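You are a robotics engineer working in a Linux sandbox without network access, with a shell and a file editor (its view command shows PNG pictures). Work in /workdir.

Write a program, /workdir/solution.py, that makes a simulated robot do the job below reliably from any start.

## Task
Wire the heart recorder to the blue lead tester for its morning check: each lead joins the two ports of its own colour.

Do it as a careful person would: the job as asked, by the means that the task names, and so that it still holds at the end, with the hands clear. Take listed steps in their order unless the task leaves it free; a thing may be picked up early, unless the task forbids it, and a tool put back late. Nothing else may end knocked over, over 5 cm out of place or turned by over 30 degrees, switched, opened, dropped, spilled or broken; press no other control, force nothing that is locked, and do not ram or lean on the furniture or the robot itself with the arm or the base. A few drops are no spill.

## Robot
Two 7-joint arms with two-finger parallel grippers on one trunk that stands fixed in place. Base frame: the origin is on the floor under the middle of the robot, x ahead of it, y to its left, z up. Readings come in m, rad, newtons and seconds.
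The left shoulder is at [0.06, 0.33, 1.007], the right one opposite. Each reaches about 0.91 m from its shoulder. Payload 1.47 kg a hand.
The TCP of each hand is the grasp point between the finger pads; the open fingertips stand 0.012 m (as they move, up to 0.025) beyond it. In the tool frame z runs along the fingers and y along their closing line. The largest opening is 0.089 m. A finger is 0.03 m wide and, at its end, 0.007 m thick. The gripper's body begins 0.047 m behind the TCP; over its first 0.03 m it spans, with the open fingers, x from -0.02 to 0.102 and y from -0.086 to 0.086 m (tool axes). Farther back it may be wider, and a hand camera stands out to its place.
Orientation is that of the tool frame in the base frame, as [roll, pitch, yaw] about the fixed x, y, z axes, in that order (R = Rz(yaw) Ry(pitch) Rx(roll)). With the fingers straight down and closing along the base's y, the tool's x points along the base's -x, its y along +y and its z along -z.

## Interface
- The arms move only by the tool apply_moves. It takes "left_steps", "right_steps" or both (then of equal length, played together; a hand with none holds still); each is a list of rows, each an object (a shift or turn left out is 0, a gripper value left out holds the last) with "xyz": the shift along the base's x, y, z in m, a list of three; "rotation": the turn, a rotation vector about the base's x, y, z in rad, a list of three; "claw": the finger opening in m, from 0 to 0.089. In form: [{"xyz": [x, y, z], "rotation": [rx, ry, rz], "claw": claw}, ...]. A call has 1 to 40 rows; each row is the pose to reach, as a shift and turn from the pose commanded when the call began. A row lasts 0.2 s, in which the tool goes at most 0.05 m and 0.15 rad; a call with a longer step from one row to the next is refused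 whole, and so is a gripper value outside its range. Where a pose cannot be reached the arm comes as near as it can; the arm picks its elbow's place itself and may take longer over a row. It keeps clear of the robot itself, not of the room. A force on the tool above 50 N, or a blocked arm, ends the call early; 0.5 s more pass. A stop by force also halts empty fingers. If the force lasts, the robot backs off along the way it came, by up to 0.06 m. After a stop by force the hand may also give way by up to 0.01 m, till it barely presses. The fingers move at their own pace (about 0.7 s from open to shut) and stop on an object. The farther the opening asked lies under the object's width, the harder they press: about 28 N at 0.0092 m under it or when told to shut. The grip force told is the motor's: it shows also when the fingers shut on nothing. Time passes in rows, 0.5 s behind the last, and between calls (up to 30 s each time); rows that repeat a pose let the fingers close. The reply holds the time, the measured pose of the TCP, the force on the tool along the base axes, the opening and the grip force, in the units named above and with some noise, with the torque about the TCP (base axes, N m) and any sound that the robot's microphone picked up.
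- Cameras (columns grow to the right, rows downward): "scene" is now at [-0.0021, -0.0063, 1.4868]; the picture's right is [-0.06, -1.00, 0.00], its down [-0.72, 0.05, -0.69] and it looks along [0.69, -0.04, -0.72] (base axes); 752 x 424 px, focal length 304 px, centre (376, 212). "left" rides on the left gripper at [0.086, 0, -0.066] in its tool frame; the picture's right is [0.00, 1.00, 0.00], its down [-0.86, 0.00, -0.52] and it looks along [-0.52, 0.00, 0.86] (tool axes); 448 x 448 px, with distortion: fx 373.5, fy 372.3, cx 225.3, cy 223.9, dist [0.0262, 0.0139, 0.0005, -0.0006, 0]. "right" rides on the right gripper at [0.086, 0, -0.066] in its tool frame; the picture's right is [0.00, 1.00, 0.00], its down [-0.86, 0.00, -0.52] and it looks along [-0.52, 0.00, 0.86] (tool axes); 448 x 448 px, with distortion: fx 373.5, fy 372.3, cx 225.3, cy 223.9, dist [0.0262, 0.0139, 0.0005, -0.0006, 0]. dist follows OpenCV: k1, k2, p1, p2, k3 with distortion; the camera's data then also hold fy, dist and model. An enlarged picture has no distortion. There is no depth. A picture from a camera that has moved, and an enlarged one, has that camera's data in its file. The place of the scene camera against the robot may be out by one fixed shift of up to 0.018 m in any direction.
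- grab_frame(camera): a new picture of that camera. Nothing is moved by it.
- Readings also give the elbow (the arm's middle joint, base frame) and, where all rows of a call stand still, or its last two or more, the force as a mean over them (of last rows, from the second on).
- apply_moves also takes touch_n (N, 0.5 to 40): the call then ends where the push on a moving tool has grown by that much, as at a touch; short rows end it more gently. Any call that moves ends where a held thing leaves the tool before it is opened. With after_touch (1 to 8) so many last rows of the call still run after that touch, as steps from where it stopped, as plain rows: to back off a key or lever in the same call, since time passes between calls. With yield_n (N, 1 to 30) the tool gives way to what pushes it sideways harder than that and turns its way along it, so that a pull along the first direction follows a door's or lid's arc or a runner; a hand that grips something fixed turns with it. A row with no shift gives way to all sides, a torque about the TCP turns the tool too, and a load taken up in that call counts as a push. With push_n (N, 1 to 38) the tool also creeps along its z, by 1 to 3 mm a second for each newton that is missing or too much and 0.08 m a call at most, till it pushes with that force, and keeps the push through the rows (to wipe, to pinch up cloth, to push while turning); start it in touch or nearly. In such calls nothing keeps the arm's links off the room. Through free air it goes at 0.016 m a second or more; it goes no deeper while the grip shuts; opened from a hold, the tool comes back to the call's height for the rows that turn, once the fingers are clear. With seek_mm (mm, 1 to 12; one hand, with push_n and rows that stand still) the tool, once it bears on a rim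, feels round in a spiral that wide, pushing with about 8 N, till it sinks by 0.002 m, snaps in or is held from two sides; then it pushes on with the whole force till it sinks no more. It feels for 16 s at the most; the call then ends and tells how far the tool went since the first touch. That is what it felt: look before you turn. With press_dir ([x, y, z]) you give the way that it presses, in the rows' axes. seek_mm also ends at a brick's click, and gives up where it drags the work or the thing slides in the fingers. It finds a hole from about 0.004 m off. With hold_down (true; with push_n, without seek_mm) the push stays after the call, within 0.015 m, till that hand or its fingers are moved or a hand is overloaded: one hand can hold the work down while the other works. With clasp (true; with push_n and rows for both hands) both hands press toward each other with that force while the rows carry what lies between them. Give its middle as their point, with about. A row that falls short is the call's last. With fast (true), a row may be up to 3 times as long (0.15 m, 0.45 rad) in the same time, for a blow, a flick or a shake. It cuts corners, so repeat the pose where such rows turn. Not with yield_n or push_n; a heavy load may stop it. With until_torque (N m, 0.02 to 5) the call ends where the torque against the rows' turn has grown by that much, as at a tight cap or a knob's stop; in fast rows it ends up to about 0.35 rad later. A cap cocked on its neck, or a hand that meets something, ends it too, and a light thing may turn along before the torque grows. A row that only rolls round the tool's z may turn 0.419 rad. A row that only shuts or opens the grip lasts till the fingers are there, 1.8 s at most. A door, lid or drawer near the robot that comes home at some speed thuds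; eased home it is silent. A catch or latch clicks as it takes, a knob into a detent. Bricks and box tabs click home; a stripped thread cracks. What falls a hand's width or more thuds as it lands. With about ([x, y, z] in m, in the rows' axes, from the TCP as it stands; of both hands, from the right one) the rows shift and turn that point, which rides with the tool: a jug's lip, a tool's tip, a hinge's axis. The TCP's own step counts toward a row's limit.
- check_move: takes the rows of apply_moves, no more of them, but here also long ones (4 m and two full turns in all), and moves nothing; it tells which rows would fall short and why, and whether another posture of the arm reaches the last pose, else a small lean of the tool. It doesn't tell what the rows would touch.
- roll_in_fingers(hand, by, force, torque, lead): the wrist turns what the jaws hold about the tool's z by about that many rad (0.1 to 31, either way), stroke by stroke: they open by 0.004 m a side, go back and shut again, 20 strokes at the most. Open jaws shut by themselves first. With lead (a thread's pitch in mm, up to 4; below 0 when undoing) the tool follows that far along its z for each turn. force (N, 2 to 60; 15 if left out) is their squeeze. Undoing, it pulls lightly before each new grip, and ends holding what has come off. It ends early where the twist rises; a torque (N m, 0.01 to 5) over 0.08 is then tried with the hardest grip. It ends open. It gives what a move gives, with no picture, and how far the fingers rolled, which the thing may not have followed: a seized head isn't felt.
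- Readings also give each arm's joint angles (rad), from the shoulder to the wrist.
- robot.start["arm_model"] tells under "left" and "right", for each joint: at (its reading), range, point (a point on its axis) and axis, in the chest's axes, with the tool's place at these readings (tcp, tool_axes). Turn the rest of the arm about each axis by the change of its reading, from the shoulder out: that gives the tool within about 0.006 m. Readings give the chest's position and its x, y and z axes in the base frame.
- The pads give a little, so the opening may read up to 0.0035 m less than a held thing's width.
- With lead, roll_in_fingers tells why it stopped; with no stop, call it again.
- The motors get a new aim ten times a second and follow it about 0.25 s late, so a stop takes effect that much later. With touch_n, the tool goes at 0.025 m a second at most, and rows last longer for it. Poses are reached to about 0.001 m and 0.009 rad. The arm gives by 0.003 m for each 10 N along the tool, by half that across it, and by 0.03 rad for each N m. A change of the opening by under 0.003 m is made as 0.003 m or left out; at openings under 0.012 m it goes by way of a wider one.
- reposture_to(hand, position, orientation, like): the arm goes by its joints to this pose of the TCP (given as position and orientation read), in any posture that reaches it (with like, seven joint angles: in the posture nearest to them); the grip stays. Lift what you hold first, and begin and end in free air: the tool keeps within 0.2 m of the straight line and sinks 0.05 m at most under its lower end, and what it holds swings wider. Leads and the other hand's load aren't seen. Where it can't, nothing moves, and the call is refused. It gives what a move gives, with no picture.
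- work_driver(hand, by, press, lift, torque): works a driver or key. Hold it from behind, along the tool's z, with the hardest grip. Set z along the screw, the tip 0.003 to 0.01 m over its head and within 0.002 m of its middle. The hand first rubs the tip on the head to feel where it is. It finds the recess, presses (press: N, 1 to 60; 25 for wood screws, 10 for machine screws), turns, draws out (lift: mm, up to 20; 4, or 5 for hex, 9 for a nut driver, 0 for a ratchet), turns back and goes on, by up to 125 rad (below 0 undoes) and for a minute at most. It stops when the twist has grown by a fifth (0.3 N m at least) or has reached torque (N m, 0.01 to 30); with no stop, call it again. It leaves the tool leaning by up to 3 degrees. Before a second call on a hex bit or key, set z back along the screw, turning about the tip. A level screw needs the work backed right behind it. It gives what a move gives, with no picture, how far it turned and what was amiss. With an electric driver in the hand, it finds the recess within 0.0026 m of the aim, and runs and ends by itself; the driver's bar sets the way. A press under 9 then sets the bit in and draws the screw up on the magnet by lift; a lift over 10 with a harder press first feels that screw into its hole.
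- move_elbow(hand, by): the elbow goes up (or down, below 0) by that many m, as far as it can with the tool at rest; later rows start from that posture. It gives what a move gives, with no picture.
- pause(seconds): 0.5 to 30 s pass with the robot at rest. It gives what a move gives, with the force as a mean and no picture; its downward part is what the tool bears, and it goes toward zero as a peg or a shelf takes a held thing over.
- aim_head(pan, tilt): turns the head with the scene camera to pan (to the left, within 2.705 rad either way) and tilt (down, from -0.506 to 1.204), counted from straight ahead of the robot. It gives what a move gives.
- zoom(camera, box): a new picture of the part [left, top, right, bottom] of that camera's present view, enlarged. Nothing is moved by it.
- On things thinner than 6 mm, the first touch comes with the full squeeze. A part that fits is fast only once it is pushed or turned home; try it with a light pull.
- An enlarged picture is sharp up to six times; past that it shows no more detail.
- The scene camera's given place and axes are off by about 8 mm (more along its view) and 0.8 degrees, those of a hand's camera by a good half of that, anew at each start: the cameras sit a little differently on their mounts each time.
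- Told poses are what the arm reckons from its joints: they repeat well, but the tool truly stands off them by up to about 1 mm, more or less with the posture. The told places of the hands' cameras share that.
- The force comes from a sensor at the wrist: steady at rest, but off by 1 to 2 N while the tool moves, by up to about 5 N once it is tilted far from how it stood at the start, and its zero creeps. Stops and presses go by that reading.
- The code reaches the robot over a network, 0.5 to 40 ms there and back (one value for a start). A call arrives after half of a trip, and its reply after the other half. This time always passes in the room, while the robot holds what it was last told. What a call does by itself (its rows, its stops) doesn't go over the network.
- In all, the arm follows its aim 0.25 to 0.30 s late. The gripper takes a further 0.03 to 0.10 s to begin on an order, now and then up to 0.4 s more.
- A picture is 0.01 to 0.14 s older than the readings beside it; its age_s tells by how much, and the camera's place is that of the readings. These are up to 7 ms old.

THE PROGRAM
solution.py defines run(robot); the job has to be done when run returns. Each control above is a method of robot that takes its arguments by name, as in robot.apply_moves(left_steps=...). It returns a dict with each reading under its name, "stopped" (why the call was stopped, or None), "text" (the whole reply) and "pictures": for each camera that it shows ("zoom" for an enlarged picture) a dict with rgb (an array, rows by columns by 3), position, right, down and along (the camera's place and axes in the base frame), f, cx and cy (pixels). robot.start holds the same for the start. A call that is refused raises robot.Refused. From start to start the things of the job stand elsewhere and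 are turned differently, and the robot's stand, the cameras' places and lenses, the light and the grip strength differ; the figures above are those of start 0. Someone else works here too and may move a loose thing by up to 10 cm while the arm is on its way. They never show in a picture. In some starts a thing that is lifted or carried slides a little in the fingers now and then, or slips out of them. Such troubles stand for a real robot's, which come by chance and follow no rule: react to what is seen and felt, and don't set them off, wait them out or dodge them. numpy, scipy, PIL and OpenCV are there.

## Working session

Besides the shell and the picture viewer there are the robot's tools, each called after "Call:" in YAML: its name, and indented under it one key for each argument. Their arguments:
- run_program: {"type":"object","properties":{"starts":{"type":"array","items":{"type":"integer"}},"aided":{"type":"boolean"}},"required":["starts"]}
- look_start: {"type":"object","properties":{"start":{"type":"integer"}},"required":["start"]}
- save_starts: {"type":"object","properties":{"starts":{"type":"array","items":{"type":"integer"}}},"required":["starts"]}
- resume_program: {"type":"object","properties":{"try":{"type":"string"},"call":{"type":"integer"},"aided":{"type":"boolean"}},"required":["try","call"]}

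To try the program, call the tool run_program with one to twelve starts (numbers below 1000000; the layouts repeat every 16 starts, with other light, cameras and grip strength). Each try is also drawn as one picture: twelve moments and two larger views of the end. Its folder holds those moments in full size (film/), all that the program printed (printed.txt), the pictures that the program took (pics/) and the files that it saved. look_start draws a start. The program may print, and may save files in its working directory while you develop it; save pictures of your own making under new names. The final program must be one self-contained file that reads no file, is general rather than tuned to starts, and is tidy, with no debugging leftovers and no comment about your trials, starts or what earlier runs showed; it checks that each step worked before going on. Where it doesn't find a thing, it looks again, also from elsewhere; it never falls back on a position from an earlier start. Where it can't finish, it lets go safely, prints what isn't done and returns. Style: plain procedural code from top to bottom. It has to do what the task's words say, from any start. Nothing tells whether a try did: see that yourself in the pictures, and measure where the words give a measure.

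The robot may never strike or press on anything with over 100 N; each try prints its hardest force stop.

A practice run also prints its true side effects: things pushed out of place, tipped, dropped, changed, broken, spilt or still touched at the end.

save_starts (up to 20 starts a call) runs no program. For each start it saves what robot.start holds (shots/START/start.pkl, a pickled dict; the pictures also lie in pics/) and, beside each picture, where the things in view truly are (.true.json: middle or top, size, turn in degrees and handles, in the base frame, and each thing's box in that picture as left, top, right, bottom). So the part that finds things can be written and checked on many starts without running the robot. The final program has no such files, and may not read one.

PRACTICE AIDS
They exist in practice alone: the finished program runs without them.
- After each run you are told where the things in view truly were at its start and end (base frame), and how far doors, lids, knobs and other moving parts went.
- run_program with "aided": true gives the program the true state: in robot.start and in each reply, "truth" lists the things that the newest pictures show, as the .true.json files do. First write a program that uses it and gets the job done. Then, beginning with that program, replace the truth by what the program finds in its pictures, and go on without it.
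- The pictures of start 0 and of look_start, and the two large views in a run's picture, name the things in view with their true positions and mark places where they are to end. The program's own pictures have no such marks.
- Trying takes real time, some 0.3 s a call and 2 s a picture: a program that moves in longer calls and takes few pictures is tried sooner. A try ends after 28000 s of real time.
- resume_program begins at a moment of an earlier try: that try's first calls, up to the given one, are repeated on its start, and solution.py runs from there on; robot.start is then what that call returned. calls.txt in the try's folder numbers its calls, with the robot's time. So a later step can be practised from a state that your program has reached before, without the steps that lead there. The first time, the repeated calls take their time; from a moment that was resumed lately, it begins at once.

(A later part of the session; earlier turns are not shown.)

```bash
cd /workdir; cat src/10_head* src/20_motion*
```

```text
"""Wire the heart recorder to the lead tester: each lead joins the two ports of its own colour.

The right hand does the work. It leans back so that its camera looks straight down on the plug
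that it holds. Lengths are in m, forces in N and angles in rad; `job` is a dict with the robot,
its last reply and what has been found so far.
"""
import itertools

import cv2
import numpy as np
from scipy.ndimage import median_filter
from scipy.optimize import least_squares
from scipy.spatial.transform import Rotation

UP = np.array([0.0, 0.0, 1.0])
COLOURS = ("red", "green", "black", "white")
# What tells each colour from its surroundings, as weights on the logarithms of red, green and blue.
TINTS = np.array([[2.5, -2.5, 0], [-2.5, 2.5, 0], [-1.2, -1.2, -1.2], [1.2, 1.2, 1.2]], np.float32).T

# The bench and the two devices. The bench's height is only where the search begins; it is measured.
USUAL_BENCH = 0.74
RECORDER_SIZE = np.array([0.24, 0.21, 0.085])
TESTER_SIZE = np.array([0.14, 0.186, 0.085])
PORT_HEIGHT = 0.042
PORT_PITCH = 0.042
DISC_RADIUS = 0.013

# A plug, measured along its axis from the middle of its body.
PLUG_RADIUS = 0.006
PLUG_WIDTHS = (0.0110, 0.0137)
PIN_TIP = 0.028
# Patches that its colour fills and leaves bare from above: rear, front, right and left edge in mm.
PLUG_FILLS = ((-14, 14, 2, 6), (-14, 14, -6, -2), (9, 14, -5, 5), (-14, -9, -5, 5), (-30, -14, -2, 2))
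PLUG_LEAVES = ((-14, 14, 6, 10), (-14, 14, -10, -6), (14, 20, 2.5, 7), (14, 20, -7, -2.5),
               (-22, -14, 4, 8), (-22, -14, -8, -4), (29, 35, -3, 3))

# The cable: a lead's longest span, the span that leaves it slack, and the patches for a stretch of it.
CABLE_RADIUS = 0.002
LEAD_LENGTH = 0.45
SLACK_SPAN = 0.33
CABLE_FILLS = ((-14, 0, -1.2, 1.2), (0, 14, -1.2, 1.2))
CABLE_LEAVES = ((-14, 14, 3.5, 6.5), (-14, 14, -6.5, -3.5))

# A push that doesn't shove the tester along, and the twist under which a tight pin still goes in with it.
PUSH = 11.5
TWIST = np.radians(18)
# A pull on a lead that shows it is tight, well under what would drag a device.
TAUT = 5

# The hand. It leans farther back only to reach a cable close to a device.
LEAN = np.radians(40)
LOW_LEAN = np.radians(60)
WIDE_OPEN = 0.089
EMPTY_GAP = 0.001
WRIST_BACK = 0.28
SAFE_HEIGHT = 0.13
# Turns of the hand against what it takes: those that hold a plug squarely, and all of them.
SQUARE_TWISTS = np.radians(np.arange(-24, 25, 8))
TWISTS = np.radians(np.arange(-40, 41, 8))
# The fingers' lowest corner in tool axes, how far that is below the TCP, and how far a held plug's middle is ahead of each.
FINGER_CORNER = np.array([-0.015, 0, 0.0249])
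FINGER_DROP = 0.0287
PINCH_BACK = 0.0066
BODY_AHEAD = 0.011
FINGERTIP = np.array([0.0150, 0, 0.0239])
# The force that grows on a blocked hand for each m that it is told to go: ahead, to the left and up.
STIFFNESS = np.array([[2400, 400, -800], [200, 1100, -100], [-700, -200, 1400]])
# Its cross-sections: place along the tool's z, lowest x and half of the width with shut fingers.
HAND_SECTIONS = np.array([(-0.125, -0.057, 0.053), (-0.086, -0.057, 0.053), (-0.080, -0.020, 0.053), (-0.043, -0.020, 0.053),
                          (-0.035, -0.016, 0.031), (-0.021, -0.016, 0.018), (0.014, -0.016, 0.014), (0.025, -0.016, 0.007)])


# Where the hand looks down from, counted from the bench between the two rows of ports.
NEAR_STATIONS = ((-0.21, 0.17, 0.25), (-0.21, -0.02, 0.25), (-0.21, -0.21, 0.25))
FAR_STATIONS = ((-0.27, 0.08, 0.22), (-0.27, -0.12, 0.22), (-0.15, 0.30, 0.25), (-0.12, 0.08, 0.22), (-0.12, -0.12, 0.22),
                (-0.15, -0.28, 0.25))

# ---------------------------------------------------------------- moving the arm

def level_axes(heading):
    """Columns: ahead along the heading, to its left, up."""
    return Rotation.from_euler("z", heading).as_matrix()


def leaning(heading, lean=LEAN):
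    """Tool axes with the fingers pointing down and ahead, and the camera above their tips."""
    sin, cos = np.sin(lean), np.cos(lean)
    return level_axes(heading) @ np.array([[cos, 0, sin], [0, -1, 0], [sin, 0, -cos]])


def tool_pose(job):
    reply = job["reply"]
    return np.array(reply["right_position"]), Rotation.from_euler("xyz", reply["right_orientation"]).as_matrix()


def hand_heading(job):
    tool = tool_pose(job)[1]
    return np.arctan2(tool[1, 0], tool[0, 0])


def felt_force(job):
    return np.array(job["reply"].get("right_mean force", job["reply"]["right_force"]))


def arm_places(job, joints):
    """TCP, tool axes, elbow and the tip of the elbow's housing at these joint angles."""
    model = job["robot"].start["arm_model"]["right"]
    turns = Rotation.from_rotvec(np.array(model["axis"]) * (joints - model["at"])[:, None]).as_matrix()
    axes, origin = np.array(job["reply"]["chest axes"]).T, np.array(job["reply"]["chest position"])
    for number, (point, turn) in enumerate(zip(np.array(model["point"]), turns)):
        if number == 3:
            elbow = origin + axes @ point
            housing = elbow - 0.125 * axes @ model["axis"][3]
        origin = origin + axes @ (point - turn @ point)
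        axes = axes @ turn
    return origin + axes @ model["tcp"], axes @ np.array(model["tool_axes"]).T, elbow, housing


def best_posture(job, position, axes):
    """Joint angles for a pose, with the elbow tucked in and the forearm untwisted; None if out of reach.

    The second joint keeps its sign, so that the elbow never swings out on the way between two such postures.
    """
    def misfit(joints):
        tcp, tool, elbow, housing = arm_places(job, joints)
        return np.r_[1000 * (tcp - position), 300 * Rotation.from_matrix(tool @ axes.T).as_rotvec(),
                     60 * max(0, job["right bound"] - min(housing[1], elbow[1] - 0.06)), 60 * max(0, elbow[1] + 0.16),
                     2 * (joints[1] * np.sin(joints[2]) + 0.2), 1.5 * joints[4], 10 * max(0, abs(joints[6]) - 2.7)]

    if (position - WRIST_BACK * axes[:, 2])[1] - 0.06 < job["right bound"]:
        return None
    low, high = np.array(job["robot"].start["arm_model"]["right"]["range"]).T
    bearing = np.arctan2(position[1] + 0.33, position[0] - 0.06)
    twist = (bearing - np.arctan2(axes[1, 0], axes[0, 0]) + np.pi) % (2 * np.pi) - np.pi
    low[1], low[4], high[4] = 0.1, -1.3, 1.3
    seed = np.clip([bearing + 0.8, 0.5, -0.8, 2.0, 0, 0.3, twist], low + 0.05, high - 0.05)
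    fit = least_squares(misfit, seed, bounds=(low + 0.02, high - 0.02), xtol=1e-4, ftol=1e-4, max_nfev=80)
    return fit.x if np.linalg.norm(fit.fun[:6]) < 1 and fit.cost < 6 else None


def swing(job, position, axes, flipped=False):
    """Go to a pose in free air by the joints. Flipped is the same posture with the shoulder turned over. Tells if it went."""
    joints = best_posture(job, position, axes)
    if joints is None:
        return False
    if flipped:
        joints[:3] = joints[0] - np.pi, -joints[1], joints[2] + np.pi
    try:
        job["reply"] = job["robot"].reposture_to(
            hand="right", position=position.tolist(), like=joints.tolist(),
            orientation=Rotation.from_matrix(axes).as_euler("xyz").tolist())
    except job["robot"].Refused:
        return False
    return not job["reply"]["stopped"]


def waypoints(job, position, heading, hop, lean=LEAN):
    """Evenly spaced leaning poses from here to there, the last of them included."""
    here, start = tool_pose(job)[0], hand_heading(job)
    count = int(np.ceil(max(np.linalg.norm(position - here), 0.2 * abs(heading - start), 0.001) / hop))
    return [(here + part * (position - here), leaning(start + part * (heading - start), lean))
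            for part in np.arange(1, count + 1) / count]


def in_reach(job, position, heading, lean=LEAN):
    return best_posture(job, position, leaning(heading, lean)) is not None


def travel(job, position, heading, lean=LEAN):
    """Go to a leaning pose with a free hand, in hops that keep near the straight line. Tells if it got there."""
    went = in_reach(job, position, heading, lean)
    for pose in waypoints(job, position, heading, 0.2, lean) if went else []:
        went = swing(job, *pose)
        if job["reply"]["stopped"]:
            break
    return went


def play(job, rows, **options):
    """Move the right hand through these rows, listening for a snap. Tells if nothing stopped it."""
    job["reply"] = job["robot"].apply_moves(right_steps=rows, **options)
    job["snapped"] |= "snap" in job["reply"]["text"]
    return not job["reply"]["stopped"]


def nudge(job, shift, turn=(0, 0, 0), step=0.03, rest=0, claw=None, **options):
    """Shift and turn the tool along a straight line, in rows no longer than `step`."""
    count = int(np.clip(np.ceil(max(np.linalg.norm(shift) / step, np.linalg.norm(turn) / 0.12)), 1, 40 - rest))
    rows = []
    for part in np.minimum(np.arange(1, count + rest + 1) / count, 1):
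        rows.append({"xyz": (part * np.array(shift)).tolist(), "rotation": (part * np.array(turn)).tolist()})
        if claw is not None:
            rows[-1]["claw"] = min(float(claw), WIDE_OPEN)
    return play(job, rows, **options)


def glide(job, position, axes, **options):
    """Go straight to a nearby pose. Tells if nothing stopped the hand."""
    here, tool = tool_pose(job)
    return nudge(job, position - here, Rotation.from_matrix(axes @ tool.T).as_rotvec(), **options)


def haul(job, position, heading):
    """Go to a leaning pose slowly, giving way at once if a lead pulls tight or snags. Tells if it got there."""
    slack = felt_force(job)
    for pose in waypoints(job, position, heading, 0.1):
        before = tool_pose(job)[0]
        if not glide(job, *pose, touch_n=TAUT) or np.linalg.norm(felt_force(job) - slack) > TAUT + 2:
            back = before - tool_pose(job)[0]
            nudge(job, back * min(1, 0.02 / (np.linalg.norm(back) + 1e-6)), touch_n=TAUT)
            return False
        joints = best_posture(job, *pose)
        if joints is not None and np.abs(joints - job["reply"]["right_joint angles"]).max() > 0.15:
            swing(job, *pose)
    return True


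def set_claw(job, opening):
    nudge(job, (0, 0, 0), claw=opening)


def ready_arms(job):
    """Park the left arm. Turn the right shoulder over into its working posture, far from the wall on the right."""
    shift = np.array([0.33, 0.38, 1.12]) - job["reply"]["left_position"]
    count = int(np.linalg.norm(shift) / 0.04) + 1
    job["reply"] = job["robot"].apply_moves(
        left_steps=[{"xyz": (shift * row / count).tolist()} for row in range(1, count + 1)])
    for flipped in (job["reply"]["right_joint angles"][1] < 0, False):
        swing(job, np.array([0.50, 0.08, 1.02]), leaning(0), flipped)
```

```bash
cd /workdir; cat src/30_camera* src/40_panels*
```

```text
# ---------------------------------------------------------------- the hand's camera

def view_from(picture):
    """A picture as logarithms of its colours, with its camera's data."""
    return {"log": np.log(picture["rgb"].astype(np.float32) + 6), "position": np.array(picture["position"]),
            "axes": np.array([picture["right"], picture["down"], picture["along"]]).T,
            "focal": np.array([picture["f"], picture.get("fy", picture["f"])]),
            "centre": np.array([picture["cx"], picture["cy"]]) - 0.5, "dist": picture.get("dist", np.zeros(5))}


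def take_view(job, box=None):
    if box is None:
        return view_from(job["robot"].grab_frame(camera="right")["pictures"]["right"])
    return view_from(job["robot"].zoom(camera="right", box=box)["pictures"]["zoom"])


def project(mount, view, points):
    """Pixels of points. `mount` is how the camera sits off its told place: a shift and a turn in its axes."""
    turn = Rotation.from_rotvec(mount[3:]).as_matrix()
    local = (points - view["position"] - view["axes"] @ mount[:3]) @ (view["axes"] @ turn)
    x, y = np.moveaxis(local[..., :2] / np.maximum(local[..., 2:], 1e-3), -1, 0)
    k1, k2, p1, p2, _ = view["dist"]
    square = np.minimum(x * x + y * y, 2)
    gain = 1 + square * (k1 + k2 * square) + 2 * (p1 * y + p2 * x)
    return np.stack([x * gain + p2 * square, y * gain + p1 * square], -1) * view["focal"] + view["centre"]


def colours_at(job, view, points):
    """Log colours seen at a 2-D array of points; NaN outside the picture."""
    pixels = project(job["mount"], view, points).astype(np.float32)
    return cv2.remap(view["log"], pixels, None, cv2.INTER_LINEAR, borderValue=(np.nan,) * 3)


def grid(origin, first, second):
    """The points origin + first[i] + second[j]."""
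    return origin + first[:, None] + second[None, :]


def steps(direction, reach, step):
    """Evenly spaced shifts along a direction, to either side of zero."""
    count = round(reach / step)
    return np.outer(np.arange(-count, count + 1) * step, direction)


def outline_scores(job, view, centres, outline, margin):
    """For each place of a grid and each colour, up to 1: how well a patch of that colour has this outline.

    The outline is a list of points from its centre, each with the direction out of the patch.
    """
    total = np.zeros(centres.shape[:2] + (len(COLOURS),), np.float32)
    for point, outward in outline:
        inner, outer = (colours_at(job, view, centres + point + way * margin * outward) for way in (-1, 1))
        total += np.tanh(np.nan_to_num(inner - outer) @ TINTS)
    return total / len(outline)


def fit_outline(job, view, centre, plane, reach, outline, colour):
    """Slide an outline in a plane onto a patch of that colour. Gives its centre and its score."""
    for reach, step, margin in ((reach, 0.001, 0.0018), (0.002, 0.00025, 0.001)):
        centres = grid(centre, steps(plane[0], reach, step), steps(plane[1], reach, step))
        scores = outline_scores(job, view, centres, outline, margin)[..., COLOURS.index(colour)]
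        if scores.max() < 0.05:
            return centre, 0
        near = np.linalg.norm(centres - centres.reshape(-1, 3)[scores.argmax()], axis=-1) < 2 * margin
        weights = np.maximum(scores - 0.85 * scores.max(), 0) * near
        centre = np.tensordot(weights, centres, 2) / weights.sum()
    return centre, scores.max()


def fingertip_sighting(job, view):
    """Where the tips of the shut fingers are, and the pixel at which they show."""
    position, tool = tool_pose(job)
    right, down, _ = view["axes"].T
    outline = [(side * 0.0065 * right + back * down, side * right) for side in (-1, 1) for back in (0.002, 0.003, 0.004)]
    outline += [(side * across * right, -down) for side in (-1, 1) for across in (0.003, 0.004, 0.005)]
    seen, _ = fit_outline(job, view, position + tool @ FINGERTIP, (right, down), 0.016, outline, "black")
    return view, position + tool @ FINGERTIP, project(job["mount"], view, seen)


# ---------------------------------------------------------------- finding the ports

def disc_outline(heading, count):
    angles = (np.arange(count) + 0.5) * 2 * np.pi / count
    spokes = [level_axes(heading) @ [0, np.cos(angle), np.sin(angle)] for angle in angles]
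    return [(DISC_RADIUS * spoke, spoke) for spoke in spokes]


def port_place(panel, colour):
    return panel["middle"] + level_axes(panel["heading"])[:, 1] * (1.5 - panel["order"].index(colour)) * PORT_PITCH


def outward(job, panel):
    """The way from the other device to this one: 1 to the left, -1 to the right."""
    return 1 if panel is job["panels"][0] else -1


def search_panels(job, views, middle, reach, headings, orders):
    """Rows of four discs, in one of these orders of colours, around a place: the best first."""
    found = []
    for heading in headings:
        ahead, left, _ = level_axes(heading).T
        centres = grid(middle, steps(ahead, reach[0], 0.0015), steps(-left, reach[1] + 1.5 * PORT_PITCH, PORT_PITCH / 14))
        scores = np.max([outline_scores(job, view, centres, disc_outline(heading, 8), 0.003) for view in views], axis=0)
        width = scores.shape[1] - 3 * 14
        for order in orders:
            rows = np.mean([scores[:, 14 * slot:14 * slot + width, COLOURS.index(colour)]
                            for slot, colour in enumerate(order)], axis=0)
            for _ in range(2):
                i, j = np.unravel_index(rows.argmax(), rows.shape)
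                found.append({"score": rows[i, j], "middle": centres[i, j + 21], "heading": heading, "order": order})
                rows[:, max(0, j - 50):j + 50] = -1
    return sorted(found, key=lambda panel: -panel["score"])


def disc_sightings(job, view, panel):
    """The pixel of each of the panel's discs that shows clearly, by its colour."""
    plane = (UP, level_axes(panel["heading"])[:, 1])
    outline = disc_outline(panel["heading"], 32)
    fits = {colour: fit_outline(job, view, port_place(panel, colour), plane, 0.009, outline, colour) for colour in COLOURS}
    return {colour: project(job["mount"], view, centre) for colour, (centre, score) in fits.items() if score > 0.3}


def moved_panel(panel, change):
    return dict(panel, middle=panel["middle"] + [change[0], change[1], 0], heading=panel["heading"] + change[2])


def calibrate(job, views, fingertips):
    """Fit the camera's mount, the ports' height and both panels to all that the views show."""
    discs = [(view, number, colour, pixel) for view in views for number, panel in enumerate(job["panels"])
             for colour, pixel in disc_sightings(job, view, panel).items()]

    def misfit(unknown):
        mount, rise = unknown[:6], unknown[6] * UP
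        panels = [moved_panel(panel, change) for panel, change in zip(job["panels"], unknown[7:].reshape(-1, 3))]
        errors = [project(mount, view, port_place(panels[number], colour) + rise) - pixel
                  for view, number, colour, pixel in discs]
        errors += [3 * (project(mount, view, place) - pixel) for view, place, pixel in fingertips]
        return np.concatenate(errors + [mount[:3] / 0.004, mount[3:] / 0.008])

    unknown = least_squares(misfit, np.r_[job["mount"], np.zeros(7)], loss="soft_l1", x_scale=0.001).x
    job["mount"] = unknown[:6]
    job["bench"] += unknown[6]
    for panel, change in zip(job["panels"], unknown[7:].reshape(-1, 3)):
        panel.update(moved_panel(panel, change))
        panel["middle"][2] += unknown[6]


def refit_panel(job, views, panel, colour=None):
    """Follow a small shift of the panel, minding one port above all. Tells the colours of the discs seen."""
    discs = [(view, name, pixel) for view in views for name, pixel in disc_sightings(job, view, panel).items()]

    def misfit(change):
        errors = [(project(job["mount"], view, port_place(moved_panel(panel, change), name)) - pixel)
                  * (5 if name == colour else 0.5) for view, name, pixel in discs]
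        return np.concatenate(errors + [change / [0.02, 0.02, 0.02]])

    panel.update(moved_panel(panel, least_squares(misfit, np.zeros(3), loss="soft_l1", x_scale=0.001).x))
    return [name for _, name, _ in discs]


def track_panel(job, views, panel):
    """Search around the panel's last place, and follow it if it has been moved. Tells if it had."""
    headings = panel["heading"] + np.radians(np.arange(-20, 21, 5))
    best = search_panels(job, views, panel["middle"], (0.11, 0.11), headings, [panel["order"]])[0]
    same = search_panels(job, views, panel["middle"], (0.003, 0.003), [panel["heading"]], [panel["order"]])[0]
    if best["score"] < max(0.45, same["score"] + 0.12):
        return False
    panel.update(best)
    refit_panel(job, views, panel)
    return True


def find_panels(job):
    """Look over the bench for both rows of ports, look at each from near and calibrate. Tells if both were found."""
    headings, orders = np.radians(np.arange(-32, 33, 4)), list(itertools.permutations(COLOURS))
    views, panels, fingertips = [], [], []
    for stations in (((0.51, 0.01), (0.51, -0.13), (0.51, -0.27)), ((0.58, -0.27), (0.58, -0.06), (0.58, 0.15)),
                     ((0.44, 0.15), (0.44, -0.06), (0.44, -0.27))):
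        views += [take_view(job) for x, y in stations if travel(job, np.array([x, y, job["bench"] + 0.25]), 0)]
        if views:
            found = search_panels(job, views, np.array([0.72, -0.1, job["bench"] + PORT_HEIGHT]), (0.15, 0.4), headings, orders)
            panels = [found[0], next(panel for panel in found if abs(panel["middle"][1] - found[0]["middle"][1]) > 0.16)]
            if panels[1]["score"] > 0.55:
                break
    else:
        return False
    job["panels"] = sorted(panels, key=lambda panel: -panel["middle"][1])
    job["right bound"] = min(job["right bound"], job["panels"][1]["middle"][1] - 1.5 * PORT_PITCH - 0.13)
    set_claw(job, 0)
    blueness = []
    for panel in job["panels"]:
        axes = level_axes(panel["heading"])
        travel(job, panel["middle"] + axes @ [-0.14, 0, 0.10], panel["heading"])
        views.append(take_view(job))
        fingertips.append(fingertip_sighting(job, views[-1]))
        panel.update(search_panels(job, views[-1:], panel["middle"], (0.11, 0.11), headings, orders)[0], plugged={})
        rim = colours_at(job, views[-1], grid(panel["middle"] + 0.040 * UP, steps(UP, 0.003, 0.001), steps(axes[:, 1], 0.08, 0.002)))
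        blueness.append(np.nanmedian(rim[..., 2] - rim[..., 0]))
    for panel, blue in zip(job["panels"], blueness):
        panel["name"], panel["size"] = ("tester", TESTER_SIZE) if blue == max(blueness) else ("recorder", RECORDER_SIZE)
    calibrate(job, views, fingertips)
    return all(panel["score"] > 0.55 for panel in job["panels"])
```

```bash
cd /workdir; cat src/50_plugs*
```

```text
# ---------------------------------------------------------------- finding the plugs

def obstacles(job):
    """The devices and the plugs in their ports, each as an origin, level axes and a box in them."""
    boxes = []
    for panel in job["panels"]:
        axes = level_axes(panel["heading"])
        low = np.array([0, -panel["size"][1] / 2, -PORT_HEIGHT])
        boxes.append((panel["middle"], axes, low, low + panel["size"]))
        for colour in panel["plugged"]:
            boxes.append((port_place(panel, colour), axes, np.array([-0.05, -0.007, -0.007]), np.array([0, 0.007, 0.007])))
    return boxes


def lead_shares(colours, bare, step):
    """How much of each lead's colour a map shows, against the bench's own colour at the bare places around."""
    weights = np.where(bare, 1, 1e-4).astype(np.float32)[..., None].repeat(3, -1)
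    around = cv2.GaussianBlur(colours * weights, None, 0.012 / step) / cv2.GaussianBlur(weights, None, 0.012 / step)
    coarse = cv2.resize(np.where(bare[..., None], colours, around), None, fx=step / 0.003, fy=step / 0.003, interpolation=cv2.INTER_AREA)
    ground = cv2.resize(cv2.medianBlur((coarse * 45).astype(np.uint8), 17) / np.float32(45), bare.shape[::-1])
    red, green, blue = np.moveaxis(colours - ground, -1, 0)
    plain = np.clip(1.4 - 3 * np.abs(red - green), 0, 1)
    shares = [(red - green - 0.1) / 0.5, (green - red - 0.1) / 0.5,
              plain * np.minimum((-blue - 0.03) / 0.12, (0.8 * blue - red - 0.15) / 0.2),
              plain * np.minimum((blue + 0.08) / 0.12, (1.1 * blue - red - 0.02) / 0.15)]
    return np.clip(np.stack(shares, -1), 0, 1).astype(np.float32)


def bench_map(job, view, middle, reach, step):
    """The bench from above, at the height of a lying plug: how much of each lead's colour it shows where."""
    origin = np.r_[middle[:2], job["bench"] + PLUG_RADIUS]
    points = grid(origin, steps([1, 0, 0], reach[0], step), steps([0, 1, 0], reach[1], step))
    colours = colours_at(job, view, points)
    pixels = project(job["mount"], view, points)
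    behind_fingers = (pixels[..., 1] > 280) & (np.abs(pixels[..., 0] - view["centre"][0]) > 120)
    hidden = (behind_fingers | np.isnan(colours[..., 0])).astype(np.uint8)
    for place, axes, low, high in obstacles(job):
        corners = place + np.array(list(itertools.product(*zip(low, high)))) @ axes.T
        outline = cv2.convexHull(project(job["mount"], view, corners).astype(np.int32))
        shape = cv2.fillConvexPoly(np.zeros(view["log"].shape[:2], np.uint8), outline, 1)
        hidden |= cv2.remap(shape, pixels.astype(np.float32), None, cv2.INTER_NEAREST)
    seen = hidden == 0
    seen[[0, -1]] = seen[:, [0, -1]] = False
    shares = lead_shares(np.nan_to_num(colours), seen, step)
    covered = cv2.dilate(shares[..., :3].max(-1), np.ones((round(0.007 / step),) * 2)) > 0.5
    shares = lead_shares(np.nan_to_num(colours), seen & ~covered, step) * seen[..., None]
    return {"view": view, "points": points, "step": step, "seen": seen, "shares": shares,
            "clutter": np.where(seen[..., None], shares, np.float32(0.2))}


def clutter_at(bench, points, own=None):
    """How much of any lead's colour but its own lies at a 2-D array of points; what wasn't seen counts a little."""
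    cells = ((points - bench["points"][0, 0])[..., 1::-1] / bench["step"]).astype(np.float32)
    shares = cv2.remap(bench["clutter"], cells, None, cv2.INTER_LINEAR, borderValue=(0.2,) * len(COLOURS))
    return shares[..., [colour != own for colour in COLOURS]].max(-1)


def patch_masks(patches, heading, step):
    """A mask for each of these patches about a point of a map, turned to a heading."""
    ahead, left, _ = level_axes(heading).T
    points = grid(0, steps([1, 0, 0], 0.036, step), steps([0, 1, 0], 0.036, step))
    along, across = points @ ahead, points @ left
    rear, front, right, left = np.array(patches).T[..., None, None] / 1000
    depth = np.minimum.reduce([along - rear, front - along, across - right, left - across])
    inside = np.clip(depth / step + 0.5, 0, 1).astype(np.float32)
    return inside / inside.sum((1, 2), keepdims=True)


def find_shapes(bench, colours, fills, leaves, count):
    """Things on a map of the bench that fill some patches and leave others bare: colour, middle, heading and a score up to 1."""
    headings = np.radians(np.arange(-180, 180, 5))
    parts = [(patch_masks(fills, heading, bench["step"]), patch_masks(leaves, heading, bench["step"])) for heading in headings]
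    found = []
    for colour in colours:
        share = bench["shares"][..., COLOURS.index(colour)]
        fits = np.array([cv2.filter2D(share, -1, filled.mean(0) - bare.mean(0)) for filled, bare in parts])
        for _ in range(count):
            turn, i, j = np.unravel_index(fits.argmax(), fits.shape)
            if fits.max() < 0.15:
                break
            distance = np.linalg.norm(bench["points"] - bench["points"][i, j], axis=-1)
            turns = (turn + np.arange(-3, 4)) % len(headings)
            weights = np.maximum(fits[turns][:, distance < 0.004] / fits.max() - 0.8, 0)
            weights /= weights.sum()
            patch = cv2.getRectSubPix(share, parts[0][0].shape[1:], (float(j), float(i)))
            filled, bare = (np.tensordot(masks, patch, 2) for masks in parts[turn])
            found.append({"colour": colour, "middle": weights.sum(0) @ bench["points"][distance < 0.004],
                          "heading": headings[turn] + weights.sum(1) @ np.radians(np.arange(-15, 16, 5)),
                          "score": (filled.min() - bare.max()) / (0.3 + 0.7 * filled.max()), "bench": bench})
            if not bench["seen"][distance < 0.019].all():
                found[-1]["score"] /= 2
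            fits[:, distance < 0.02] = 0
    return [thing for thing in found if thing["score"] > 0.1]


def find_plugs(bench, colours):
    """The plugs on a map of the bench, each with the middle of its body and the heading of its pin."""
    return [dict(plug, radius=PLUG_RADIUS) for plug in find_shapes(bench, colours, PLUG_FILLS, PLUG_LEAVES, 6)]


def find_stretches(job, benches, colour):
    """The clear, straight stretches of a lead's cable on these maps, placed as they lie, lower than a plug."""
    stretches = []
    for bench in benches:
        for stretch in find_shapes(bench, [colour], CABLE_FILLS, CABLE_LEAVES, 20):
            sight = stretch["middle"] - bench["view"]["position"]
            middle = stretch["middle"] + sight * (CABLE_RADIUS - PLUG_RADIUS) / sight[2]
            if stretch["score"] > 0.45 and middle[0] > job["edge"] + 0.008:
                stretches.append(dict(stretch, middle=middle, radius=CABLE_RADIUS))
    return stretches


def sits_in_port(job, views, panel, colour):
    """Whether the views show the plug of this colour standing out of its port."""
    ahead, left, _ = level_axes(panel["heading"]).T
    outline = [(side * PLUG_RADIUS * left - back * ahead, side * left) for side in (-1, 1) for back in (0.012, 0.017, 0.022, 0.027)]
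    centres = grid(port_place(panel, colour), steps(ahead, 0.004, 0.002), steps(left, 0.006, 0.001))
    return max(outline_scores(job, view, centres, outline, 0.002)[..., COLOURS.index(colour)].max() for view in views) > 0.55


def front_edge(job, benches):
    """How far ahead the bench begins: the first change of colour that runs right across, coming from the devices."""
    points = grid(np.r_[between_panels(job)[:2] - [0.2, 0], job["bench"]], steps([-1, 0, 0], 0.1, 0.002), steps([0, 1, 0], 0.2, 0.004))
    rows = np.ma.median(np.ma.masked_invalid(np.hstack([colours_at(job, bench["view"], points) for bench in benches])), axis=1)
    rows = median_filter(rows.filled(0), (15, 1), mode="nearest")[rows.count(axis=1) > 0]
    changes = np.linalg.norm(rows[5:] - rows[:-5], axis=1)
    return points[4 + np.argmax(changes > 0.45 * changes.max()), 0, 0]


def between_panels(job):
    return np.mean([panel["middle"] for panel in job["panels"]], axis=0)


def survey(job, stations):
    """Look down on the bench in front of the devices, from each station. Follows the devices and gives a map for each picture."""
    set_claw(job, WIDE_OPEN)
    middle = np.r_[between_panels(job)[:2], job["bench"]]
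    places = sorted((middle + station for station in stations), key=lambda place: np.linalg.norm(place - tool_pose(job)[0]))
    views = [take_view(job) for place in places if travel(job, place, 0)]
    for panel in job["panels"] if views else []:
        track_panel(job, views, panel)
    return [bench_map(job, view, view["position"] + [0.08, 0, 0], (0.16, 0.24), 0.0015) for view in views]


def open_panels(job, colour):
    return [panel for panel in job["panels"] if colour not in panel["plugged"]]


def panel_for(job, plug):
    """The device that this end of the lead points to, of those that still lack its colour."""
    pointed_at = plug["middle"][1] + 0.15 * np.sin(plug["heading"])
    return min(open_panels(job, plug["colour"]), key=lambda panel: abs(port_place(panel, plug["colour"])[1] - pointed_at))


def lead_root(job, colour):
    """The port that holds this lead, or else the place between the devices."""
    return next((port_place(panel, colour) for panel in job["panels"] if colour in panel["plugged"]), between_panels(job))


def loose_plugs(job, benches):
    """The likeliest plugs on these maps, no more of a colour than it has open ports."""
    colours = [colour for colour in COLOURS if open_panels(job, colour)]
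    plugs = []
    for plug in sorted((plug for bench in benches for plug in find_plugs(bench, colours)), key=lambda plug: -plug["score"]):
        alike = [other for other in plugs if other["colour"] == plug["colour"]]
        if (plug["score"] > 0.2 and len(alike) < len(open_panels(job, plug["colour"]))
                and np.linalg.norm(plug["middle"] - lead_root(job, plug["colour"])) < LEAD_LENGTH
                and all(np.linalg.norm(other["middle"] - plug["middle"]) > 0.025 for other in alike)):
            plugs.append(plug)
    return plugs


def look_closely(job, plug):
    """Find a plug again from just above it, trying several sides against glare. None if it isn't there."""
    heading = np.clip(plug["heading"], -np.pi / 2, np.pi / 2)
    best = {"score": 0.25}
    for shift in ((-0.035, 0, 0.125), (0.02, 0, 0.125), (-0.035, 0.06, 0.135), (-0.035, -0.06, 0.135)):
        if not travel(job, plug["middle"] + level_axes(heading) @ shift, heading):
            continue
        bench = bench_map(job, take_view(job), plug["middle"], (0.09, 0.09), 0.001)
        best = max([best] + find_plugs(bench, [plug["colour"]]), key=lambda found: found["score"])
        if best["score"] > 0.45:
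            break
    return best if "middle" in best else None
```

```bash
cd /workdir; cat src/60_grasp*
```

```text
# ---------------------------------------------------------------- taking a plug up and laying it down

def hand_points(opening):
    """Points all through the lower part of the hand, in tool axes."""
    z = np.linspace(HAND_SECTIONS[0, 0], HAND_SECTIONS[-1, 0], 26)[:, None, None]
    lowest, half_width = (np.interp(z, HAND_SECTIONS[:, 0], HAND_SECTIONS[:, column]) for column in (1, 2))
    x = np.linspace(0, 1, 5)[:, None] * (0.016 - lowest) + lowest
    y = np.linspace(-1, 1, 13) * (half_width + opening / 2)
    return np.stack(np.broadcast_arrays(x, y, z), -1).reshape(-1, 3)


def clearance(job, points):
    """How far these points stay from the devices and from the plugs in them, coming from above."""
    distances = []
    for place, axes, low, high in obstacles(job):
        local = (points - place) @ axes
        outside = np.maximum(np.maximum(low - local, 0) * [1, 1, 0], local - high)
        distances.append(np.linalg.norm(outside, axis=1).min())
    return min(distances)


def tries_at(job, place, reach=0.012):
    """How often a go at this place, or at each of these, has come to nothing."""
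    return sum(np.linalg.norm((place - tried)[..., :2], axis=-1) < reach for tried in job["tried"])


def plan_grasp(job, thing, twist, lean=LEAN):
    """A grasp of a plug or of a stretch of cable, with the hand turned by `twist` against it.

    The cost grows with all that is in the way; from 100 on, the hand doesn't fit.
    """
    heading = (thing["heading"] + twist + np.pi) % (2 * np.pi) - np.pi
    axis, beside, _ = level_axes(thing["heading"]).T
    ahead, left, _ = level_axes(heading).T
    radius, backwards = thing["radius"], np.cos(twist) < 0
    square = radius == PLUG_RADIUS and np.cos(twist) > 0.9
    pinch = np.r_[thing["middle"][:2], job["bench"]] - square * PINCH_BACK * axis
    position = pinch - leaning(heading, lean) @ FINGER_CORNER
    opening = 2 * (radius / abs(np.cos(twist)) + 2 * radius * abs(np.tan(twist)) + 0.0035)
    room = clearance(job, position + hand_points(opening) @ leaning(heading, lean).T)
    ground = grid(pinch, steps(ahead, 0.007, 0.001), steps(left, opening / 2 + 0.008, 0.001))
    under_fingers = np.abs((ground - pinch) @ beside) > radius + 0.002
    clutter = np.maximum(clutter_at(thing["bench"], ground, thing["colour"])[under_fingers] - 0.3, 0).sum() / 8
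    cost = (min(clutter, 8 + clutter / 4) + 5 * abs(np.sin(twist)) + 6 * (not square) + 14 * backwards + 2 * (lean != LEAN)
            + 15 * min(tries_at(job, pinch), 3) + 300 * max(0, 0.012 - room) + 100 * (room < 0.003))
    return {"position": position, "heading": heading, "lean": lean, "opening": opening, "pinch": pinch, "radius": radius,
            "backwards": backwards, "square": square, "clutter": clutter, "cost": cost}


def plug_grasps(job, plug, twists):
    return [plan_grasp(job, plug, twist) for twist in twists]


def cable_grasps(job, stretches, end):
    """Grasps on these stretches of a cable; the nearer to its end, the cheaper."""
    grasps = []
    for stretch in stretches:
        toward = end - stretch["middle"]
        span = np.linalg.norm(toward)
        stretch = dict(stretch, heading=stretch["heading"] + np.pi * (toward @ level_axes(stretch["heading"])[:, 0] < 0))
        for twists, lean in ((TWISTS, LEAN), (TWISTS + np.pi, LEAN), (TWISTS, LOW_LEAN)) if 0.02 < span < 0.18 else ():
            for grasp in (plan_grasp(job, stretch, twist, lean) for twist in twists):
                grasps.append(dict(grasp, cost=grasp["cost"] + 150 * span + 4000 * stretch["bench"]["step"]))
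    return grasps


def best_grasp(job, grasps):
    """The cheapest of these grasps that fits and is within the arm's reach, or None."""
    for grasp in sorted(grasps, key=lambda grasp: grasp["cost"])[:60]:
        if grasp["cost"] < 100 and all(in_reach(job, grasp["position"] + rise * UP, grasp["heading"], grasp["lean"]) for rise in (0.09, 0)):
            return grasp
    return None


def finger_reach(opening):
    """How far the fingers reach along the tool's z, less than when they hold a plug: they draw back as they open."""
    return -0.013 * (opening ** 2 - (2 * PLUG_RADIUS) ** 2) / WIDE_OPEN ** 2


def touch_down(job, depth):
    """Sink slowly till the fingers touch. Gives the height of their tips, or None if nothing was felt."""
    if nudge(job, -depth * UP, step=0.0015, touch_n=2.5):
        return None
    position, tool = tool_pose(job)
    return position[2] + tool[2] @ (FINGER_CORNER + [0, 0, finger_reach(held_width(job))])


def feel_bench(job, benches):
    """Touch a bare spot of the bench. All that the camera saw stands higher or lower by what this shows."""
    spots = [(clutter_at(bench, grid(spot, steps([1, 0, 0], 0.012, 0.001), steps([0, 1, 0], 0.018, 0.001))).sum(), spot)
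             for panel in job["panels"] for bench in benches
             for spot in grid(panel["middle"] - level_axes(panel["heading"])[:, 0] * 0.09, steps([1, 0, 0], 0.04, 0.01),
                              steps([0, 1, 0], 0.06, 0.01)).reshape(-1, 3)]
    spot = min(spots, key=lambda entry: entry[0])[1]
    set_claw(job, 2 * PLUG_RADIUS)
    if not travel(job, np.r_[spot[:2], job["bench"] + 0.11], 0):
        return False
    nudge(job, (FINGER_DROP - 0.09) * UP, touch_n=3)
    height = touch_down(job, 0.04)
    nudge(job, 0.09 * UP)
    if height is None:
        return False
    rise = height - job["bench"]
    job["bench"] = height
    job["mount"][:3] += rise * UP @ benches[0]["view"]["axes"]
    for panel in job["panels"]:
        panel["middle"][2] += rise
    return True


def held_width(job):
    return job["reply"]["right_finger_gap"]


def take_hold(job, grasp):
    """Pinch a plug or a cable where it lies. Gives "firm" for a hold fit to plug with, "loose" for a lesser one, or None."""
    axes = leaning(grasp["heading"], grasp["lean"])
    if not travel(job, grasp["position"] + 0.09 * UP, grasp["heading"], grasp["lean"]):
        return None
    set_claw(job, grasp["opening"])
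    if not glide(job, grasp["position"] + 0.018 * UP, axes, touch_n=4):
        return None
    glide(job, grasp["position"] + 0.016 * UP, axes, rest=1)
    height = touch_down(job, 0.022)
    if height is None or height > job["bench"] + 0.009:
        return None
    on_bench = height < job["bench"] + 0.002
    nudge(job, (finger_reach(grasp["opening"]) * axes[2, 2] + 0.0008) * UP)
    set_claw(job, 0)
    job["hang"] = tool_pose(job)[0][2] - height - PLUG_RADIUS
    if on_bench and grasp["radius"] == PLUG_RADIUS and held_width(job) > PLUG_WIDTHS[1]:
        on_bench = False
        set_claw(job, grasp["opening"])
        nudge(job, 0.0035 * UP)
        set_claw(job, 0)
    if held_width(job) < max(EMPTY_GAP, 2 * grasp["radius"] - 0.006):
        return None
    return "firm" if on_bench and grasp["square"] and holds_plug(job) else "loose"


def holds_plug(job):
    return PLUG_WIDTHS[0] < held_width(job) < PLUG_WIDTHS[1]


def let_go(job):
    """Open a little, draw the fingers out from under any cable and rise high enough to feel that none hangs on them."""
    set_claw(job, max(held_width(job), 2 * PLUG_RADIUS) + 0.008)
    nudge(job, 0.008 * UP - 0.025 * tool_pose(job)[1][:, 2], touch_n=TAUT)
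    for _ in range(3):
        if haul(job, np.r_[tool_pose(job)[0][:2], job["bench"] + 0.19], hand_heading(job)):
            return
        set_claw(job, 0.008)
        nudge(job, -0.03 * UP, touch_n=TAUT)
        nudge(job, -0.05 * tool_pose(job)[1][:, 2], touch_n=TAUT)
    raise RuntimeError("a lead hangs on the hand")


def carry(job, position, heading):
    """Draw what is held out from under any cable, lift it clear of all in the way and take it to above a pose. Tells if it got there."""
    here, start, width = tool_pose(job)[0], hand_heading(job), held_width(job)
    body = np.vstack([hand_points(2 * PLUG_RADIUS), steps([1, 0, 0], 0.045, 0.005) @ leaning(0) - FINGER_DROP * UP @ leaning(0)])
    for height in job["bench"] + np.array([0.085, 0.10, SAFE_HEIGHT]):
        path = [np.r_[(here + part * (position - here))[:2], height] + body @ leaning(start + part * (heading - start)).T
                for part in np.linspace(0, 1, 9)]
        if clearance(job, np.vstack(path)) > 0.012:
            break
    if here[2] < job["bench"] + FINGER_DROP + 0.01:
        nudge(job, 0.002 * UP - 0.016 * level_axes(start)[:, 0], touch_n=TAUT)
    return (nudge(job, (height - tool_pose(job)[0][2]) * UP, step=0.01, touch_n=TAUT) and held_width(job) > width / 2
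            and haul(job, np.r_[position[:2], height], heading) and held_width(job) > width / 2)


def spot_costs(job, benches, plug, spots, heading):
    """How bad each spot is for this plug to lie on: among cables, with its own cable over another plug, or tried before."""
    axis, beside, _ = level_axes(heading).T
    ground = spots[:, None] + grid(-PINCH_BACK * axis, steps(axis, 0.02, 0.002), steps(beside, 0.02, 0.002)).reshape(-1, 3)
    costs = 30 * np.min([clutter_at(bench, ground, plug["colour"]).mean(1) for bench in benches], axis=0)
    trail = spots[:, None] + steps(axis, 0.07, 0.01) - 0.04 * axis
    for other in job["plugs"]:
        if other["colour"] != plug["colour"]:
            costs += 3 * np.clip(2 - np.linalg.norm(trail - other["middle"], axis=-1).min(1) / 0.015, 0, 1)
    return costs + 2 * tries_at(job, spots - PINCH_BACK * axis, 0.02)


def lay_down(job, benches, plug, grasp):
    """Lay the held end of a lead where its plug can be taken squarely: on a bare spot, a little outward of its port."""
    panel = panel_for(job, plug)
    side, (ahead, left, _) = outward(job, panel), level_axes(panel["heading"]).T
    origin = np.r_[panel["middle"][:2], job["bench"] + PLUG_RADIUS]
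    goal = max(side * (plug["middle"] - origin) @ left + 0.02, side * (port_place(panel, plug["colour"]) - origin) @ left + 0.045)
    spots = grid(origin - 0.11 * ahead + 0.03 * side * left, steps(ahead, 0.045, 0.0075), steps(left, 0.11, 0.01)).reshape(-1, 3)
    strain = np.maximum(np.linalg.norm(spots - lead_root(job, plug["colour"]), axis=1) - SLACK_SPAN, 0)
    detours = 15 * np.abs(side * (spots - origin) @ left - goal) + 5 * np.abs((spots - plug["middle"]) @ ahead) + 80 * strain
    span = min(np.linalg.norm((plug["middle"] - grasp["pinch"])[:2]), 0.09)
    choices = []
    for heading in panel["heading"] + side * np.radians([40, 65, 90]):
        hand = heading - side * np.pi * grasp["backwards"]
        costs = spot_costs(job, benches, plug, spots, heading) + detours + 0.5 * abs(hand - grasp["heading"])
        for cost, spot, pinch in zip(costs, spots, spots - span * level_axes(heading)[:, 0]):
            if spot[0] > job["edge"] + 0.035 and pinch[0] > job["edge"] + 0.02:
                choices.append((cost, spot, heading, np.r_[pinch[:2], job["bench"]] - leaning(hand) @ FINGER_CORNER, hand))
    for _, spot, heading, position, hand in sorted(choices, key=lambda choice: choice[0])[:150]:
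        later = np.r_[spot[:2], job["bench"] + FINGER_DROP] - BODY_AHEAD * level_axes(heading)[:, 0]
        points = [place + hand_points(0.02) @ leaning(way).T for place, way in ((position, hand), (later, heading))]
        if clearance(job, np.vstack(points)) > 0.015 and in_reach(job, position, hand) and in_reach(job, later, heading):
            carry(job, position, hand)
            break
    put_down(job)


def put_down(job):
    """Sink till what is held or the fingers rest on something, and let go."""
    if held_width(job) > EMPTY_GAP:
        if nudge(job, (job["bench"] + FINGER_DROP + 0.015 - tool_pose(job)[0][2]) * UP, step=0.004, touch_n=4):
            touch_down(job, 0.016)
        nudge(job, 0.001 * UP)
    let_go(job)
```

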